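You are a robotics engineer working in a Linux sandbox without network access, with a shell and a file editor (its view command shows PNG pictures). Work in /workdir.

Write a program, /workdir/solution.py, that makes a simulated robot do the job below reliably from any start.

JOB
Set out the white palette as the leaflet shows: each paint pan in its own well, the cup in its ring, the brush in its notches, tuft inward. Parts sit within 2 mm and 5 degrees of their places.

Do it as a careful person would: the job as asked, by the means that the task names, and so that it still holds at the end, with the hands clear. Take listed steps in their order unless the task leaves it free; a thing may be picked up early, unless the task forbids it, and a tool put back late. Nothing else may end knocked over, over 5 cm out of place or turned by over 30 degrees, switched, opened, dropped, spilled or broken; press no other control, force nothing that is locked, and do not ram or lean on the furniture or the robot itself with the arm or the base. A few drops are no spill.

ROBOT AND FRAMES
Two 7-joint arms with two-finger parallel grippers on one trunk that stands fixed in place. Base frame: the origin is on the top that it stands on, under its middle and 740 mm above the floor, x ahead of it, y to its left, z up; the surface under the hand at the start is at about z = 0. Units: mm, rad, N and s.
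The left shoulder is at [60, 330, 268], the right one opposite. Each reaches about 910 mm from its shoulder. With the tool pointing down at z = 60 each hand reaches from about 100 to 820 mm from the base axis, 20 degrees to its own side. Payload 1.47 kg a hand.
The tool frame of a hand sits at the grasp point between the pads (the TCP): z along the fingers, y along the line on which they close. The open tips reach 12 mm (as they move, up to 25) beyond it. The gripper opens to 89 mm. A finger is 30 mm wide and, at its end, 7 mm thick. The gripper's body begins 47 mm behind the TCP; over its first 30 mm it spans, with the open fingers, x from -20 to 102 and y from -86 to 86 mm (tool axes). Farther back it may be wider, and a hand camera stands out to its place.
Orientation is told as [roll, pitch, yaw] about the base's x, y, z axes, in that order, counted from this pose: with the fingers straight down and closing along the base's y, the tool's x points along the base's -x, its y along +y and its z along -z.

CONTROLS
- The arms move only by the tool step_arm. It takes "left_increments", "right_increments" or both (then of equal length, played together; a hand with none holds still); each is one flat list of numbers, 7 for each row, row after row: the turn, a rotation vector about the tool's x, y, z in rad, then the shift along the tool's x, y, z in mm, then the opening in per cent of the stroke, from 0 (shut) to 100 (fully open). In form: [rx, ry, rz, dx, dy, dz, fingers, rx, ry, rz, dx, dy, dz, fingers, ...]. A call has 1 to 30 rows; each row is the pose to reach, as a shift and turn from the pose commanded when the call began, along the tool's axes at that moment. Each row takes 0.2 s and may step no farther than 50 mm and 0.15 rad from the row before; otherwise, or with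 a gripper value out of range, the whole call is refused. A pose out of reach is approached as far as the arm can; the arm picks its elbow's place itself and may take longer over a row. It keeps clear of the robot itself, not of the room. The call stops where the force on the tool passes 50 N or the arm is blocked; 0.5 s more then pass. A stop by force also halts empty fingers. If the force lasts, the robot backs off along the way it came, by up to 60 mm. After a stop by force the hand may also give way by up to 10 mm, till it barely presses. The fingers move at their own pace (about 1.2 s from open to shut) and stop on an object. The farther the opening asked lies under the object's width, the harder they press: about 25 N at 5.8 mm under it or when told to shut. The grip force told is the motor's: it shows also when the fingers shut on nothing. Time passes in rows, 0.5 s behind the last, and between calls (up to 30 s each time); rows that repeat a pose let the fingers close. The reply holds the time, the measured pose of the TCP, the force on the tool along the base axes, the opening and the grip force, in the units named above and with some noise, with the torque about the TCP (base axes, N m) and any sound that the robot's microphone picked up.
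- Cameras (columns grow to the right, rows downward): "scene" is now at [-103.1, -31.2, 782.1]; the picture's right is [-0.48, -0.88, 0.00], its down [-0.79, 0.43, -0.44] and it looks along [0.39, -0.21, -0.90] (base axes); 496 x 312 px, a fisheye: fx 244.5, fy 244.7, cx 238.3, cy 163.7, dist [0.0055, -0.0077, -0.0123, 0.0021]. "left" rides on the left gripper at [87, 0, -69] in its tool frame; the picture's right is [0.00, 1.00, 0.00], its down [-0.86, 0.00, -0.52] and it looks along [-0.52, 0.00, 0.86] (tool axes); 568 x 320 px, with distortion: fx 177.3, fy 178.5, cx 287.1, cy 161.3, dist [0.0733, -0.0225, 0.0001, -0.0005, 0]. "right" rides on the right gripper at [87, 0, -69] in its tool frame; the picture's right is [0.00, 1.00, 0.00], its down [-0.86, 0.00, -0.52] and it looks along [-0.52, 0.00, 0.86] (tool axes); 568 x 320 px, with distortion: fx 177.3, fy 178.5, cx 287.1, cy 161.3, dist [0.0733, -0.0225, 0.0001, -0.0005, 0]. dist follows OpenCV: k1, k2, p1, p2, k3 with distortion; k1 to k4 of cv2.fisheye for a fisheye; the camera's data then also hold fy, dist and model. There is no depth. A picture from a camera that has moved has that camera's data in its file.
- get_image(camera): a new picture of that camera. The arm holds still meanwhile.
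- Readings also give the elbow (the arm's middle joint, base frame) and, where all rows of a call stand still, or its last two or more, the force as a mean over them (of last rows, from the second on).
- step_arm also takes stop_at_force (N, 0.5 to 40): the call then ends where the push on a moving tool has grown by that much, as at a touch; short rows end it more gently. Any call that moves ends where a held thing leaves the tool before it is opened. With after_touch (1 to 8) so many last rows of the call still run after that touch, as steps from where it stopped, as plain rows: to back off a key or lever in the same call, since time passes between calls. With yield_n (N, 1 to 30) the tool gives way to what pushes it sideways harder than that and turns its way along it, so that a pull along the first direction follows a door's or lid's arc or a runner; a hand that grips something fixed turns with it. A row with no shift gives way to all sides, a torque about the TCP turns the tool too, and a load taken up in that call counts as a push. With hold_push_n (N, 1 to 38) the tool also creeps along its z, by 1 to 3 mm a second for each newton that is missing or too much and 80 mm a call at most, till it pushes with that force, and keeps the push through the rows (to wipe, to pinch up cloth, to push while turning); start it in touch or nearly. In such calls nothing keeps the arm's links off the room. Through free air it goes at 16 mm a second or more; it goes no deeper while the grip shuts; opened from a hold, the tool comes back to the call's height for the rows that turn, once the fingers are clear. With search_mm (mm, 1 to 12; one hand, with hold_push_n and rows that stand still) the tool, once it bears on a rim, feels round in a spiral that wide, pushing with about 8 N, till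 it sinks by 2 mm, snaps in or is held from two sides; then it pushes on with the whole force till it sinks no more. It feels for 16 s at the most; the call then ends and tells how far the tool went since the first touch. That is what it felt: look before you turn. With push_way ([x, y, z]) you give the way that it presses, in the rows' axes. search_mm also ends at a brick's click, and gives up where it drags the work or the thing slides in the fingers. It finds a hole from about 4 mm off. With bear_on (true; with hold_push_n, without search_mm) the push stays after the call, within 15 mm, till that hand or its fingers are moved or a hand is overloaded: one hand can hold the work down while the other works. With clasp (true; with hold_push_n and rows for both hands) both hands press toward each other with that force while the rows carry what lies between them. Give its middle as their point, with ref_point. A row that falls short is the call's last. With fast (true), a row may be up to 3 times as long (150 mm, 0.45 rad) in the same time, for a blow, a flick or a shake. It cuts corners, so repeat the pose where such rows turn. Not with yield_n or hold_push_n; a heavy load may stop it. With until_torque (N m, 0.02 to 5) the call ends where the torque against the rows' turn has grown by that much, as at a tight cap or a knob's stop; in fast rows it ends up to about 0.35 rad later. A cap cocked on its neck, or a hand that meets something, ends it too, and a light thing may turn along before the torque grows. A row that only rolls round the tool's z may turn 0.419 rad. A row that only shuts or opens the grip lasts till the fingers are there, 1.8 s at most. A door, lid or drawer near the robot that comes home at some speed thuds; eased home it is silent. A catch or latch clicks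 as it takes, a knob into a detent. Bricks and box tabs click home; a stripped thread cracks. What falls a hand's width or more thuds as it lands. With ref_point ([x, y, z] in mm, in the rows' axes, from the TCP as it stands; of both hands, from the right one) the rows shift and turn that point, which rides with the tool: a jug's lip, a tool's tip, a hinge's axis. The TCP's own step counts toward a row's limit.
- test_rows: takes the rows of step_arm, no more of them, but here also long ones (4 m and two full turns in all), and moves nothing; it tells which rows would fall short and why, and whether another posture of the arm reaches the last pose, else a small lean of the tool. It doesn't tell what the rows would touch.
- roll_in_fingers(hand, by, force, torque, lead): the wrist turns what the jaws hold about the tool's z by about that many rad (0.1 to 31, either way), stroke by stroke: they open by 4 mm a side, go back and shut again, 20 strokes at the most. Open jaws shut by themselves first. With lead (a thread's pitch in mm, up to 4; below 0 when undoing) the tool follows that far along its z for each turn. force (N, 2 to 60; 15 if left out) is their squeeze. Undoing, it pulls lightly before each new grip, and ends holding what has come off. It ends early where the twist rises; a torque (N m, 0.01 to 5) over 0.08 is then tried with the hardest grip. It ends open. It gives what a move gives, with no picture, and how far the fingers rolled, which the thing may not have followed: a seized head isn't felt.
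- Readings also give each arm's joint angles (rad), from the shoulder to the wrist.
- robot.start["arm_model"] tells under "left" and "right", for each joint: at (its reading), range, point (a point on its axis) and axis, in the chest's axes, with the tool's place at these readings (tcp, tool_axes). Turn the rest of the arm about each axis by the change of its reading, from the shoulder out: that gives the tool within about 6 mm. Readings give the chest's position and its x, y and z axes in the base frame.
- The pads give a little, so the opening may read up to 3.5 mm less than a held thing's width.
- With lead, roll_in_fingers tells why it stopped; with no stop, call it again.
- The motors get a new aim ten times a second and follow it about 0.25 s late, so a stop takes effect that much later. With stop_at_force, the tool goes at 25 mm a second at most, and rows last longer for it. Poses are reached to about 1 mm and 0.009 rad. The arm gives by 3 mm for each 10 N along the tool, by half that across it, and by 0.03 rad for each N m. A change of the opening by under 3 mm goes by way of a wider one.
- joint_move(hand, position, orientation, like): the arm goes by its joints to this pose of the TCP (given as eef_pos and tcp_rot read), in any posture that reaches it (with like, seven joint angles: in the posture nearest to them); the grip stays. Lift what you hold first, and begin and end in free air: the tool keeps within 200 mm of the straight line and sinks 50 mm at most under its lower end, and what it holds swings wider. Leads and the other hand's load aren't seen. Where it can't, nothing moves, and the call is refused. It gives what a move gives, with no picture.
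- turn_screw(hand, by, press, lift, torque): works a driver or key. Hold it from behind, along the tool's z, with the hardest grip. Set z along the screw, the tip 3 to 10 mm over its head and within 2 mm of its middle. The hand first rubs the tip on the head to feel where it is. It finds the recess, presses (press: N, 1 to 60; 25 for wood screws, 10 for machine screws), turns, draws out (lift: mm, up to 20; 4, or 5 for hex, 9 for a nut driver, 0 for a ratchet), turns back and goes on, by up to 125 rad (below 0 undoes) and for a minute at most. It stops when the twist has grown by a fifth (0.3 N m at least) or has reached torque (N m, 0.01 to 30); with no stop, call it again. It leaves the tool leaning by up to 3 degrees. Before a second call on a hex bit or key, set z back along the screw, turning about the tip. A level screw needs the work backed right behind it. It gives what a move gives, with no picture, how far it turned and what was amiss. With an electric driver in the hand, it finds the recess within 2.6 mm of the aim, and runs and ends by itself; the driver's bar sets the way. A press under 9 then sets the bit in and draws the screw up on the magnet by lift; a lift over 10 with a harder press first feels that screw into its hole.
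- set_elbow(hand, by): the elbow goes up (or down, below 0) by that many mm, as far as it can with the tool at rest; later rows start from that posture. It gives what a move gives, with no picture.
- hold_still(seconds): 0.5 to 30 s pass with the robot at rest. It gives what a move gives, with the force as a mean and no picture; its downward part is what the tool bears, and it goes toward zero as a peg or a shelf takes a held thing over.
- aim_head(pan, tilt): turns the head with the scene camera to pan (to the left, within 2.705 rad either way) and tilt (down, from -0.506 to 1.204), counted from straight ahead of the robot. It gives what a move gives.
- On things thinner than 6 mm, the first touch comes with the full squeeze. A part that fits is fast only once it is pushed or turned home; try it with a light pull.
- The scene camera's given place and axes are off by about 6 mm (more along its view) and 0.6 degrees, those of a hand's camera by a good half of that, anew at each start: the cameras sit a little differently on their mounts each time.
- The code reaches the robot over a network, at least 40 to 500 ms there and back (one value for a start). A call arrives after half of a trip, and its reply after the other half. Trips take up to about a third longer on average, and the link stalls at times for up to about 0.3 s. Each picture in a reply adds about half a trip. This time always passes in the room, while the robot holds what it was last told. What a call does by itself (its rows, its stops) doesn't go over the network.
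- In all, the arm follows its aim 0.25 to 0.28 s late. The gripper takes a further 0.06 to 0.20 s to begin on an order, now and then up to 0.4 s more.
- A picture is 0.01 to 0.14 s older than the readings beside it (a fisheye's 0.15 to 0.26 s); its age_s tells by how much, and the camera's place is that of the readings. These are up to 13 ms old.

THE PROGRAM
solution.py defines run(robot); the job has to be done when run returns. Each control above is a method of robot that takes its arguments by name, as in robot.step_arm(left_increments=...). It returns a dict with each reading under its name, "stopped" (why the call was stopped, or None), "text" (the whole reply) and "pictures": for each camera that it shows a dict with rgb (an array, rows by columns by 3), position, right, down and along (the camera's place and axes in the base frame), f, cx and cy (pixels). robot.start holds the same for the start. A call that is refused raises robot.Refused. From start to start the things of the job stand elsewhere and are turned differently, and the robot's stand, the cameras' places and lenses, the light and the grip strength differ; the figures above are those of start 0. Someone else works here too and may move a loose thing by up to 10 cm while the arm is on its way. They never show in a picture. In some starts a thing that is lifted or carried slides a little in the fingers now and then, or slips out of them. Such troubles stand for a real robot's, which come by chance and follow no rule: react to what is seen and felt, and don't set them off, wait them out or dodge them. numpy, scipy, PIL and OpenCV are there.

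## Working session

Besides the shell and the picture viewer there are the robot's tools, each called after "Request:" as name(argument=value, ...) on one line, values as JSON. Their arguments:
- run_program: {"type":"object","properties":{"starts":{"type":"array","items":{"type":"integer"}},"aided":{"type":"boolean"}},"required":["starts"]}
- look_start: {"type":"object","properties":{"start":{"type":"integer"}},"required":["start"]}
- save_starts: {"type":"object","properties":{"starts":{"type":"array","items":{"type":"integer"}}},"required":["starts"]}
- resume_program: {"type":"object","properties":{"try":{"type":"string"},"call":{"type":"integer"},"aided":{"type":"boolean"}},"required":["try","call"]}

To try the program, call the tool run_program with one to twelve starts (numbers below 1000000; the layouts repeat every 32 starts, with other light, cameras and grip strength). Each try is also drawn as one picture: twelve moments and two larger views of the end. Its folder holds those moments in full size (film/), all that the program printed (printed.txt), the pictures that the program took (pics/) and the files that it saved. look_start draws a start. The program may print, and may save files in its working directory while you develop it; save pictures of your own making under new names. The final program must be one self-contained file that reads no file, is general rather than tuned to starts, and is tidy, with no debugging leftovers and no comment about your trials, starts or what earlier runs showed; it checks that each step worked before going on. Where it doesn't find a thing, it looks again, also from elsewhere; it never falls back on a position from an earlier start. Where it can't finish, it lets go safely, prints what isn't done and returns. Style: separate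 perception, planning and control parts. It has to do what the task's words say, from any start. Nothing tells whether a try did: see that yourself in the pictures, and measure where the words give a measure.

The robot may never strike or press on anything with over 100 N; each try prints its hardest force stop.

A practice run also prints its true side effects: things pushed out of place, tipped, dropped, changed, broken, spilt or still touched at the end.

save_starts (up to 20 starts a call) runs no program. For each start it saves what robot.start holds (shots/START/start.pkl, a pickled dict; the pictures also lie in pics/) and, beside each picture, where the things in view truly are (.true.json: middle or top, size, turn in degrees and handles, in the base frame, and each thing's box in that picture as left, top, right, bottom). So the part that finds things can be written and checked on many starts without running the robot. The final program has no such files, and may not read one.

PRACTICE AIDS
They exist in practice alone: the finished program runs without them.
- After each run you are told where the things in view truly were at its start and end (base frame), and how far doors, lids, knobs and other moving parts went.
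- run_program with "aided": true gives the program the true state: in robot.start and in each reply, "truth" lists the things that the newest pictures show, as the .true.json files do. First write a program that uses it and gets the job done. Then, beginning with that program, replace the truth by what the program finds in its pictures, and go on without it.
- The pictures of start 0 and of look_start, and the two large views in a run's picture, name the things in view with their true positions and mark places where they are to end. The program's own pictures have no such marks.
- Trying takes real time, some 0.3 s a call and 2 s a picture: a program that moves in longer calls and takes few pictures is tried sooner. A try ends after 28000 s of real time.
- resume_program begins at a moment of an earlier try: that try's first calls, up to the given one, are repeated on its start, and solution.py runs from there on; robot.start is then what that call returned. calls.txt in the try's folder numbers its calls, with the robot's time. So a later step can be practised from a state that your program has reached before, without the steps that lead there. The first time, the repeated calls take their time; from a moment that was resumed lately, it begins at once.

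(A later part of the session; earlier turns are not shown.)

View /workdir/v/a.png

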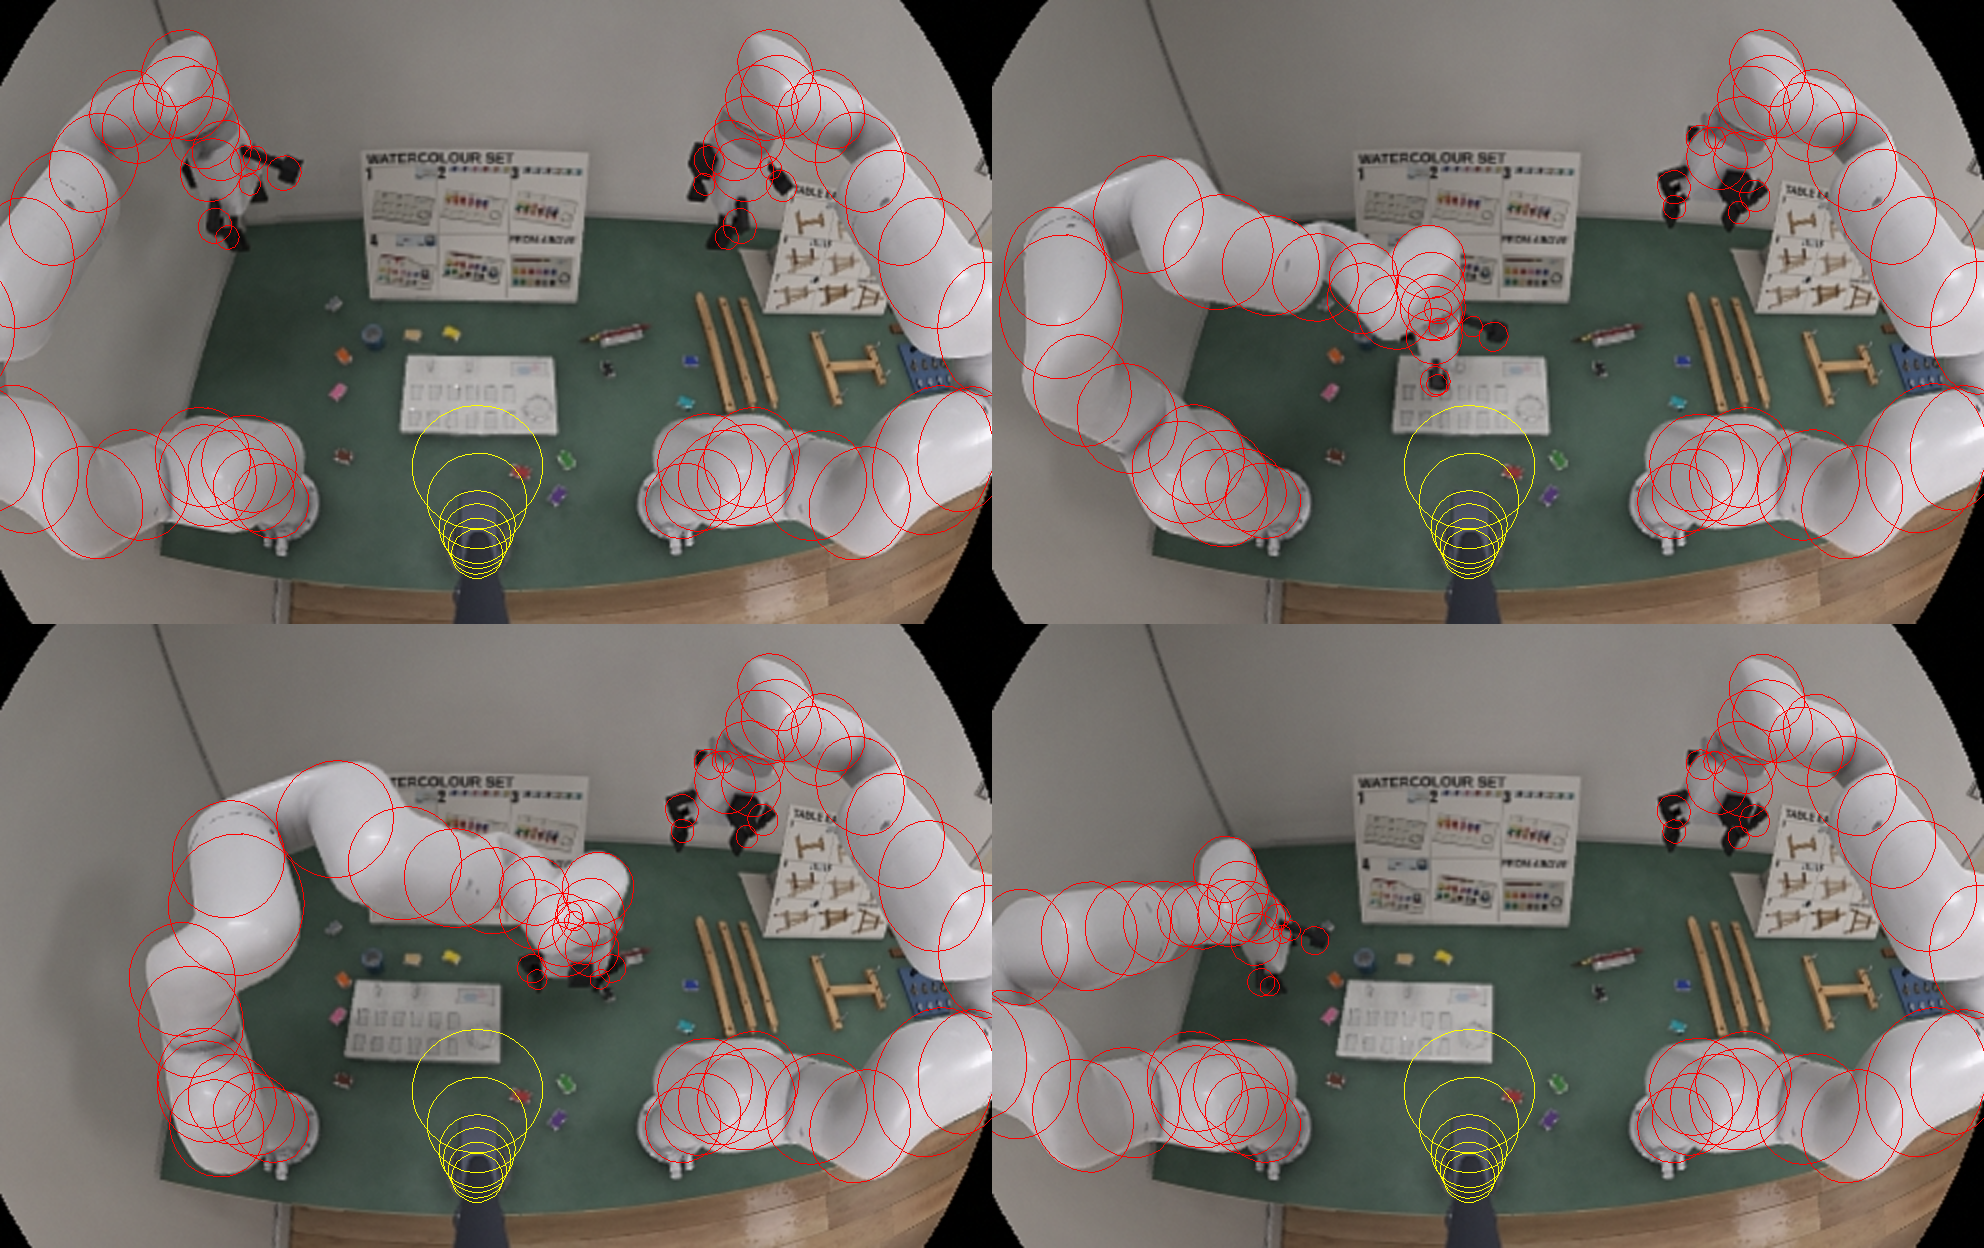

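```bash
cd /workdir; ls; cat base_explore.py; cat cam.py
```

```text
ba0.py
ba1.py
ba2.py
base_explore.py
cam.py
dump.py
logm.py
mont.py
pics
runs
shots
solution.py
sph.py
start0
v
x0.pkl
import numpy as np, pickle, os, sys, time
from scipy.spatial.transform import Rotation as Rot
R0=np.diag([-1.,1,-1])
def rpy2R(r): return Rot.from_euler('xyz',r).as_matrix()@R0
def R2rpy(R): return Rot.from_matrix(R@R0).as_euler('xyz')
def Rd(yaw=0,tilt=0,roll=0):
    return Rot.from_euler('z',yaw,degrees=True).as_matrix()@Rot.from_euler('y',tilt,degrees=True).as_matrix()@Rot.from_euler('x',roll,degrees=True).as_matrix()@R0
class X:
    def __init__(s,robot):
        s.r=robot; s.last=robot.start; s.n=0; s.log=[]
        s.cmd={h:s.pose(h) for h in('left','right')}
        s.op={'left':100,'right':100}
        s.truth={}
        s.upd(robot.start)
    def upd(s,r):
        if 'left_eef_pos' in r: s.last=r
        tr=r.get('truth')
        if tr:
            if isinstance(tr,dict): tr=tr.get('things',tr)
            for t in tr: s.truth[t['name']]=t
    def pose(s,h): return np.array(s.last[h+'_eef_pos']),rpy2R(s.last[h+'_tcp_rot'])
    def move(s,h,p=None,R=None,op=None,step=45,rstep=.14,hold=0,**kw):
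        p0,Ra=s.cmd[h]
        p=p0 if p is None else np.array(p,float); R=Ra if R is None else R
        if op is not None: s.op[h]=op
        rv=Rot.from_matrix(Ra.T@R).as_rotvec(); d=Ra.T@(p-p0)
        n=int(max(1,np.ceil(np.linalg.norm(d)/step),np.ceil(np.linalg.norm(rv)/rstep)))
        if n+hold>30:
            s.move(h,(p+p0)/2,Ra@Rot.from_rotvec(rv/2).as_matrix(),op,step,rstep,**kw)
            return s.move(h,p,R,op,step,rstep,hold,**kw)
        rows=[]
        for i in list(range(1,n+1))+[n]*hold: rows+=list(rv*i/n)+list(d*i/n)+[s.op[h]]
        r=s.r.step_arm(**{h+'_increments':[float(x) for x in rows]},**kw); s.upd(r)
        s.cmd[h]=(p,R)
        pm,Rm=s.pose(h)
        print(h,'->',p.round(1),'err',(pm-p).round(1),Rot.from_matrix(Rm@R.T).as_rotvec().round(3),'F',r[h+'_ft_force'],'w',r[h+'_gripper_width'],r[h+'_grip_force'],'q',r[h+'_joint angles'],'t',r['clock'],(r['stopped'] or '')[:70])
        if r['stopped'] or np.linalg.norm(pm-p)>5: s.cmd[h]=(pm,Rm)
        return r
    def jm(s,h,p,R,like=None):
        kw={} if like is None else dict(like=like)
        r=s.r.joint_move(hand=h,position=[float(x) for x in p],orientation=[float(x) for x in R2rpy(R)],**kw); s.upd(r)
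        s.cmd[h]=(np.array(p,float),R); print('jm',r['text'].replace('\n',' | ')); return r
    def pic(s,c,tag=''):
        r=s.r.get_image(camera=c); s.upd(r)
        s.log.append(dict(tag=tag,cam=c,pic=r['pictures'][c],last={k:v for k,v in s.last.items() if k!='pictures'},truth=dict(s.truth)))
        pickle.dump(s.log,open('log.pkl','wb'))
        return r
def lookat(target,dist,yaw,elev):
    """tool pose whose camera looks at target from dist; elev=90 straight down"""
    R=Rd(yaw,elev-58.86)
    along=R@np.array([-.517,0,.856])
    return np.array(target,float)-along*dist-R@np.array([87,0,-69.]),R

def test(x,h,poses):
    p0,Ra=x.cmd[h]; rows=[]
    for p,R in poses: rows+=list(Rot.from_matrix(Ra.T@R).as_rotvec())+list(Ra.T@(np.array(p)-p0))+[40]
    return x.r.test_rows(**{h+'_increments':[float(v) for v in rows]})['text']
B={'left':np.array([60,330,0.]),'right':np.array([60,-330,0.])}
def cyl(h,r,az,z): return B[h]+[r*np.cos(np.radians(az)),r*np.sin(np.radians(az)),z]
def rod(a,t):
    K=np.array([[0,-a[2],a[1]],[a[2],0,-a[0]],[-a[1],a[0],0]]);return np.eye(3)+np.sin(t)*K+(1-np.cos(t))*K@K
def fk(m,q):
    R=np.eye(3);t=np.array([0,0,268.]);P=[];A=[]
    for a,p,q0,qq in zip(m['axis'],m['point'],m['at'],q):
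        a=np.array(a)/np.linalg.norm(a);P.append(R@p+t);A.append(R@a)
        Q=rod(a,qq-q0);t=t+R@(p-Q@p);R=R@Q
    return np.array(P),np.array(A),R@m['tcp']+t,R@np.array(m['tool_axes']).T
def ik(m,h,p,R,j3=0):
    sg=-1 if h=='left' else 1
    w=p-247*R[:,2]-B[h];az=np.arctan2(w[1],w[0]);yaw=np.arctan2(-R[1,0],-R[0,0])
    q=np.array([sg*az,0.1,0,2.2,0,.85,sg*((az-yaw)%(2*np.pi)-np.pi)])
    for jj in np.linspace(0,j3,5):
      q[0]-=jj-q[2];q[2]=jj
      for it in range(30):
        P,A,t,Rt=fk(m,q);J=np.vstack([np.cross(A,t-P).T,A.T*200]);J[:,2]=0
        e=np.r_[p-t,200*Rot.from_matrix(R@Rt.T).as_rotvec()]
        d=J.T@np.linalg.solve(J@J.T+np.eye(6)*10,e);q+=d*min(1,.4/abs(d).max())
        if np.linalg.norm(e)<.01:break
    return q
def Jm(x,h,p,R,j3=0):
    M=x.r.start['arm_model'];p=np.array(p,float);q=ik(M[h],h,p,R,j3)
    r=x.r.joint_move(hand=h,position=list(map(float,p)),orientation=list(map(float,R2rpy(R))),like=list(map(float,q)))
    x.upd(r);x.cmd[h]=(p,R);print('JM',h,p.round(),np.round(r[h+'_joint angles'],2),r['clock'],r['stopped'],r[h+'_gripper_width']);return r
def tipd(w): return np.interp(w,[0,8,19.7,29.8,35.9,44.9,62.2,88.6],[24.6,25.1,25.3,24.9,24.6,23.7,20.8,12.3])
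def gpose(c,zt,yaw,tilt,w):
    R=Rd(yaw,tilt)
    if tilt==0: return np.array([c[0],c[1],zt+tipd(w)]),R
    s=-np.sign(R[2,0]);low=R@np.array([15*s,0,tipd(w)]);d=R[:,0]*s;d[2]=0;d/=np.linalg.norm(d)
    return np.array([c[0],c[1],zt-.7])+3.4*d-low,R
import numpy as np, cv2
def project(pic,P):
    P=np.asarray(P,float); d=P-pic['position']
    x,y,z=d@pic['right'],d@pic['down'],d@pic['along']
    k=pic['dist']
    if pic['model']=='fisheye':
        r=np.hypot(x,y)+1e-9; t=np.arctan2(r,z); td=t*(1+k[0]*t**2+k[1]*t**4+k[2]*t**6+k[3]*t**8)
        u,v=x/r*td,y/r*td; ok=t<1.4
    else:
        zz=np.maximum(z,1e-3);a,b=x/zz,y/zz; r2=a*a+b*b; g=1+k[0]*r2+k[1]*r2**2+k[4]*r2**3
        u=a*g+2*k[2]*a*b+k[3]*(r2+2*a*a); v=b*g+k[2]*(r2+2*b*b)+2*k[3]*a*b; ok=(z>1)&(r2<3.6)
    return np.stack([np.where(ok,u*pic['f']+pic['cx'],-99),np.where(ok,v*pic['fy']+pic['cy'],-99)],-1)
def rect(pic,o,ex,ey,w,h,s):
    i,j=np.meshgrid(np.arange(int(w*s))/s,np.arange(int(h*s))/s)
    uv=project(pic,np.array(o)+i[...,None]*np.array(ex)+j[...,None]*np.array(ey)).astype(np.float32)
    return cv2.remap(pic['rgb'],uv[...,0],uv[...,1],cv2.INTER_CUBIC)
```

```bash
cd /workdir; cat solution.py; cat ba2.py; cat sph.py; cat mont.py logm.py dump.py
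```

```text
import numpy as np, pickle, os, sys, time
from scipy.spatial.transform import Rotation as Rot
R0=np.diag([-1.,1,-1])
def rpy2R(r): return Rot.from_euler('xyz',r).as_matrix()@R0
def R2rpy(R): return Rot.from_matrix(R@R0).as_euler('xyz')
def Rd(yaw=0,tilt=0,roll=0):
    return Rot.from_euler('z',yaw,degrees=True).as_matrix()@Rot.from_euler('y',tilt,degrees=True).as_matrix()@Rot.from_euler('x',roll,degrees=True).as_matrix()@R0
class X:
    def __init__(s,robot):
        s.r=robot; s.last=robot.start; s.n=0; s.log=[]
        s.cmd={h:s.pose(h) for h in('left','right')}
        s.op={'left':100,'right':100}
        s.truth={}
        s.upd(robot.start)
    def upd(s,r):
        if 'left_eef_pos' in r: s.last=r
        tr=r.get('truth')
        if tr:
            if isinstance(tr,dict): tr=tr.get('things',tr)
            for t in tr: s.truth[t['name']]=t
    def pose(s,h): return np.array(s.last[h+'_eef_pos']),rpy2R(s.last[h+'_tcp_rot'])
    def move(s,h,p=None,R=None,op=None,step=45,rstep=.14,hold=0,**kw):
        p0,Ra=s.cmd[h]
        p=p0 if p is None else np.array(p,float); R=Ra if R is None else R
        if op is not None: s.op[h]=op
        rv=Rot.from_matrix(Ra.T@R).as_rotvec(); d=Ra.T@(p-p0)
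        n=int(max(1,np.ceil(np.linalg.norm(d)/step),np.ceil(np.linalg.norm(rv)/rstep)))
        if n+hold>30:
            s.move(h,(p+p0)/2,Ra@Rot.from_rotvec(rv/2).as_matrix(),op,step,rstep,**kw)
            return s.move(h,p,R,op,step,rstep,hold,**kw)
        rows=[]
        for i in list(range(1,n+1))+[n]*hold: rows+=list(rv*i/n)+list(d*i/n)+[s.op[h]]
        r=s.r.step_arm(**{h+'_increments':[float(x) for x in rows]},**kw); s.upd(r)
        s.cmd[h]=(p,R)
        pm,Rm=s.pose(h)
        print(h,'->',p.round(1),'err',(pm-p).round(1),Rot.from_matrix(Rm@R.T).as_rotvec().round(3),'F',r[h+'_ft_force'],'w',r[h+'_gripper_width'],r[h+'_grip_force'],'q',r[h+'_joint angles'],'t',r['clock'],(r['stopped'] or '')[:70])
        if r['stopped'] or np.linalg.norm(pm-p)>5: s.cmd[h]=(pm,Rm)
        return r
    def jm(s,h,p,R,like=None):
        kw={} if like is None else dict(like=like)
        r=s.r.joint_move(hand=h,position=[float(x) for x in p],orientation=[float(x) for x in R2rpy(R)],**kw); s.upd(r)
        s.cmd[h]=(np.array(p,float),R); print('jm',r['text'].replace('\n',' | ')); return r
    def pic(s,c,tag=''):
        r=s.r.get_image(camera=c); s.upd(r)
        s.log.append(dict(tag=tag,cam=c,pic=r['pictures'][c],last={k:v for k,v in s.last.items() if k!='pictures'},truth=dict(s.truth)))
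        pickle.dump(s.log,open('log.pkl','wb'))
        return r
def lookat(target,dist,yaw,elev):
    """tool pose whose camera looks at target from dist; elev=90 straight down"""
    R=Rd(yaw,elev-58.86)
    along=R@np.array([-.517,0,.856])
    return np.array(target,float)-along*dist-R@np.array([87,0,-69.]),R

def test(x,h,poses):
    p0,Ra=x.cmd[h]; rows=[]
    for p,R in poses: rows+=list(Rot.from_matrix(Ra.T@R).as_rotvec())+list(Ra.T@(np.array(p)-p0))+[40]
    return x.r.test_rows(**{h+'_increments':[float(v) for v in rows]})['text']
B={'left':np.array([60,330,0.]),'right':np.array([60,-330,0.])}
def cyl(h,r,az,z): return B[h]+[r*np.cos(np.radians(az)),r*np.sin(np.radians(az)),z]
def rod(a,t):
    K=np.array([[0,-a[2],a[1]],[a[2],0,-a[0]],[-a[1],a[0],0]]);return np.eye(3)+np.sin(t)*K+(1-np.cos(t))*K@K
def fk(m,q):
    R=np.eye(3);t=np.array([0,0,268.]);P=[];A=[]
    for a,p,q0,qq in zip(m['axis'],m['point'],m['at'],q):
        a=np.array(a)/np.linalg.norm(a);P.append(R@p+t);A.append(R@a)
        Q=rod(a,qq-q0);t=t+R@(p-Q@p);R=R@Q
    return np.array(P),np.array(A),R@m['tcp']+t,R@np.array(m['tool_axes']).T
def ik(m,h,p,R,j3=0):
    sg=-1 if h=='left' else 1
    w=p-247*R[:,2]-B[h];az=np.arctan2(w[1],w[0]);yaw=np.arctan2(-R[1,0],-R[0,0])
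    q=np.array([sg*az,0.1,0,2.2,0,.85,sg*((az-yaw)%(2*np.pi)-np.pi)])
    for jj in np.linspace(0,j3,5):
      q[0]-=jj-q[2];q[2]=jj
      for it in range(30):
        P,A,t,Rt=fk(m,q);J=np.vstack([np.cross(A,t-P).T,A.T*200]);J[:,2]=0
        e=np.r_[p-t,200*Rot.from_matrix(R@Rt.T).as_rotvec()]
        d=J.T@np.linalg.solve(J@J.T+np.eye(6)*10,e);q+=d*min(1,.4/abs(d).max())
        if np.linalg.norm(e)<.01:break
    return q
def Jm(x,h,p,R,j3=0):
    M=x.r.start['arm_model'];p=np.array(p,float);q=ik(M[h],h,p,R,j3)
    r=x.r.joint_move(hand=h,position=list(map(float,p)),orientation=list(map(float,R2rpy(R))),like=list(map(float,q)))
    x.upd(r);x.cmd[h]=(p,R);print('JM',h,p.round(),np.round(r[h+'_joint angles'],2),r['clock'],r['stopped'],r[h+'_gripper_width']);return r
def tipd(w): return np.interp(w,[0,8,19.7,29.8,35.9,44.9,62.2,88.6],[24.6,25.1,25.3,24.9,24.6,23.7,20.8,12.3])
def gpose(c,zt,yaw,tilt,w):
    R=Rd(yaw,tilt)
    if tilt==0: return np.array([c[0],c[1],zt+tipd(w)]),R
    s=-np.sign(R[2,0]);low=R@np.array([15*s,0,tipd(w)]);d=R[:,0]*s;d[2]=0;d/=np.linalg.norm(d)
    return np.array([c[0],c[1],zt-.7])+3.4*d-low,R
def run(robot):
    x=X(robot)
    x.move('left',[380,72,320])
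    Jm(x,'right',[380,-330,350],Rd(90))
    Jm(x,'left',[330,72,200],Rd(0))
    def pal(q):
        t=x.truth['watercolour palette'];c=np.array(t['centre'],float);a=t['yaw']
        if abs(c[0]-271)+abs(c[1]+3)<1.5:c=np.array([270,-2.2,0]);a=-91.27
        else: print('PALETTE MOVED',t)
        return (c+Rot.from_euler('z',a,degrees=True).as_matrix()@[*q,0])[:2],a
    U=np.array([0,0,1.])
    def job(h,nm,c,yaw,tilt,w,zt,q,dyaw,rise,grip):
        x.move(h,op=(w+14)/.89,hold=6)
        p,R=gpose(c,zt,yaw,tilt,w)
        Jm(x,h,p+95*U,R);x.pic(h,nm+' hover')
        x.move(h,p+18*U,step=20,hold=1);x.pic(h,nm+' low')
        x.move(h,p,step=5,hold=1,stop_at_force=5)
        x.move(h,op=grip,hold=4);x.pic(h,nm+' grasp')
        x.move(h,p+70*U,step=15);x.pic(h,nm+' lift')
        c2,a=pal(q);p,R=gpose(c2,zt+rise,a+dyaw,tilt,w)
        Jm(x,h,p+60*U,R);x.pic(h,nm+' over')
        c2,a=pal(q);p,R=gpose(c2,zt+rise,a+dyaw,tilt,w)
        x.move(h,p+12*U,step=15,hold=1);x.pic(h,nm+' near')
        x.move(h,p+2*U,step=3,hold=1,stop_at_force=3)
        r=x.move(h,p-14*U,step=1,stop_at_force=3);print('SEAT',nm,(np.array(r[h+'_eef_pos'])-p).round(1));x.pic(h,nm+' seat')
        x.move(h,op=(w+6)/.89,hold=3)
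        x.move(h,p+30*U,step=10);x.pic(h,nm+' done')
        x.move(h,p+80*U)
    T=lambda n:x.truth[n]
    t=T('yellow paint pan');job('left','yellow',t['centre'],t['yaw']+90,0,19,5.5,[-112,0],90,16,0)
    t=T('beige paint pan');job('left','beige',t['centre'],t['yaw'],0,30,5.5,[-46,-50],180,16,0)
    t=T('orange paint pan');job('left','orange',t['centre'],t['yaw']+90,25,19,5.5,[-79,0],90,16,0)
    t=T('pink paint pan');job('left','pink',t['centre'],t['yaw'],-25,30,5.5,[-13,0],180,16,0)
    t=T('small water cup');job('left','cup',t['centre'],45,0,40,17,[103,-25],135,24,0)
    Jm(x,'left',[380,330,350],Rd(90))
    t=T('watercolour brush');a=np.radians(t['yaw']);c=np.array(t['centre'][:2])-12*np.array([-np.sin(a),np.cos(a)])
    Jm(x,'right',[380,-330,200],Rd(100))
    job('right','brush',c,t['yaw']+90,0,9,8,[-55,52],0,17,0)
    p,R=lookat([270,0,15],200,180,90);Jm(x,'right',p,R);x.pic('right','end')
    print('.'*3000)
from ba0 import *
from scipy.ndimage import spline_filter
L=pickle.load(open('runs/005_start0/log.pkl','rb'))+pickle.load(open('runs/003_start0/log.pkl','rb'))
pics=[l['pic'] for l in L if l['tag'] in('pal',)]
for mode in('srgb','lin'):
  for p in pics:
    g=p['rgb'].astype(float).mean(2)
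    p['g']=spline_filter(g if mode=='srgb' else 25+200*(g/200)**2.2)
  for fixz in(0,1):
    x00=np.r_[np.zeros(12),271,-3,np.radians(-91),16,270,150,20.2,31.2,-112,33,0,-50,16,0,0]
    x=x00.copy();x[:15]=[0.3,-2.05,5.9,-.004,.002,.004,.008,-.4,-.3,-.005,.004,0,270,-2.2,-1.592];x[15]=x[24]=15
    for it,rng in enumerate([3,2,2]):
        def PW(x):
            P,N,K=model(x[15:24]);P[K==1,2]=x[24];return world(x[12:15],P),world([0,0,x[14]],N),K
        Pw,Nw,K=PW(x);obs=[]
        for p in pics:
            q,n,ok=measure(p,x[:12],Pw,Nw,rng)
            far=((p['position']-Pw)*Nw).sum(1)
            ok&=(K==1)|(far<0)
            obs.append((q,n,ok,far>0))
        sig=np.r_[3,3,3,.006,.006,.006,.02,3,3,.02,.01,.005,5,5,.1,5,.01,.5,np.ones(6)*2,.01 if fixz else 5,1,1]
        def res(x,sp=False):
            Pw=PW(x)[0]
            r=[((proj(p,x[:12],Pw[ok])[0]-q[ok])*n[ok]).sum(1)+np.where(K[ok]==1,np.where(far[ok],x[25],x[26]),0) for p,(q,n,ok,far) in zip(pics,obs)]
            if sp: return r
            return np.r_[np.concatenate(r)/.3,(x-x00)/sig]
        s=least_squares(res,x,loss='soft_l1',x_scale=sig);x=s.x
    print(mode,fixz,x,s.cost,[round(float(np.median(abs(r))),2) for r in res(x,True)])
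import pickle,numpy as np,cv2
from base_explore import *
from cam import project
d=pickle.load(open('shots/0/start.pkl','rb'));M=d['arm_model']
def spheres(h,q,w):
    P,A,t,R=fk(M[h],q);s=1 if h=='left' else -1
    S,E0,E,W,F=P[1],P[2],P[3],P[4],P[6];a2,a4,a6=A[1]*s,A[3]*s,A[5]*s
    up=(E0-S)/293;fo=A[4]*-s;fo*=np.sign(fo@(W-E));F0=W-342.5*fo
    o=[(S-[0,0,220],62),(S-[0,0,150],62),(S-[0,0,75],62),(S+a2*5,62),(S-a2*62,58),(S+up*70-a2*45,55),(S+up*140,55),(S+up*210,50),
       (E-a4*0,55),(E+a4*55,50),(F0+fo*60+a4*35,48),(F0+fo*120,48),(F0+fo*180,46),(F0+fo*240,44),(W-fo*45-a6*20,38),(W-a6*35,42),(W+a6*30,42),
       (F-R[:,2]*95,45),(F-R[:,2]*45,45),(F,45)]
    for y in(-1,1): o+=[(t+R@[0,y*20,-105],40),(t+R@[0,y*(w/2+20),-50],22),(t+R@[0,y*(w/2+8),-15],16)]
    o+=[(t+R@[87,0,-72],22),(t+R@[55,0,-100],15)]
    return o
L=pickle.load(open('runs/006_start0/log.pkl','rb'));ims=[]
for l in [L[0],L[2],L[4],L[5]]:
    p=l['pic'];im=cv2.resize(p['rgb'][...,::-1],None,fx=2,fy=2,interpolation=cv2.INTER_CUBIC)
    for h in('left','right'):
        for c,r in spheres(h,l['last'][h+'_joint angles'],89):
            v=c-p['position'];v/=np.linalg.norm(v);a=np.cross(v,[0,1,.1]);a/=np.linalg.norm(a);b=np.cross(v,a);t=np.linspace(0,6.3,30)[:,None]
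            uv=project(p,c+r*(np.cos(t)*a+np.sin(t)*b))
            cv2.polylines(im,[np.int32(uv*2+.5)],1,(0,0,255),1)
    for z in(0,100,200,268,400,500):
        t=np.linspace(0,6.3,30);uv=project(p,np.c_[40*np.cos(t),40*np.sin(t),0*t+z]);cv2.polylines(im,[np.int32(uv*2+.5)],1,(0,255,255),1)
    ims.append(im)
cv2.imwrite('v/a.png',np.vstack([np.hstack(ims[:2]),np.hstack(ims[2:])]))
import cv2,sys,numpy as np
# mont.py out scale cols files...
out,sc,cols=sys.argv[1],float(sys.argv[2]),int(sys.argv[3])
ims=[]
for f in sys.argv[4:]:
    im=cv2.resize(cv2.imread(f),None,fx=sc,fy=sc,interpolation=cv2.INTER_CUBIC)
    cv2.putText(im,'/'.join(f.split('/')[-3:]),(4,14),0,.5,(0,255,255),1)
    ims.append(im)
H=max(i.shape[0] for i in ims);W=max(i.shape[1] for i in ims)
ims=[np.pad(i,((0,H-i.shape[0]),(0,W-i.shape[1]),(0,0))) for i in ims]
while len(ims)%cols: ims.append(np.zeros_like(ims[0]))
cv2.imwrite(out,np.vstack([np.hstack(ims[i:i+cols]) for i in range(0,len(ims),cols)]))
import pickle,sys,cv2,numpy as np
def sheet(L,out,cols=5,box=(187,387,130,320),s=2):
    ims=[]
    for l in L:
        im=cv2.resize(l['pic']['rgb'][box[2]:box[3],box[0]:box[1],::-1],None,fx=s,fy=s,interpolation=cv2.INTER_CUBIC)
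        cv2.putText(im,l['tag'],(4,14),0,.55,(0,255,255),1);ims.append(im)
    while len(ims)%cols: ims.append(ims[0]*0)
    cv2.imwrite(out,np.vstack([np.hstack(ims[i:i+cols]) for i in range(0,len(ims),cols)]))
if __name__=='__main__':
    L=pickle.load(open(sys.argv[1],'rb'))
    sheet([l for l in L if l['tag'].split()[-1] in sys.argv[3:]],sys.argv[2],len(sys.argv[3:]),(212,362,160,300),2.2)
import json,glob,sys,pickle
for s in map(int,sys.argv[1:]):
    th={}
    for f in glob.glob(f'shots/{s}/pics/*.true.json'):
        for t in json.load(open(f))['things']: th[t['name']]=t
    d=pickle.load(open(f'shots/{s}/start.pkl','rb'))
    print('==',s,d['left_eef_pos'],d['right_eef_pos'],d['head pan, tilt'],d['chest position'])
    print('; '.join(f"{n.replace(' paint pan','')} {[int(x) for x in t['centre']]} {int(t['yaw'])}"+('' if 'pan' in n else f" {t['size']}") for n,t in th.items()))
```

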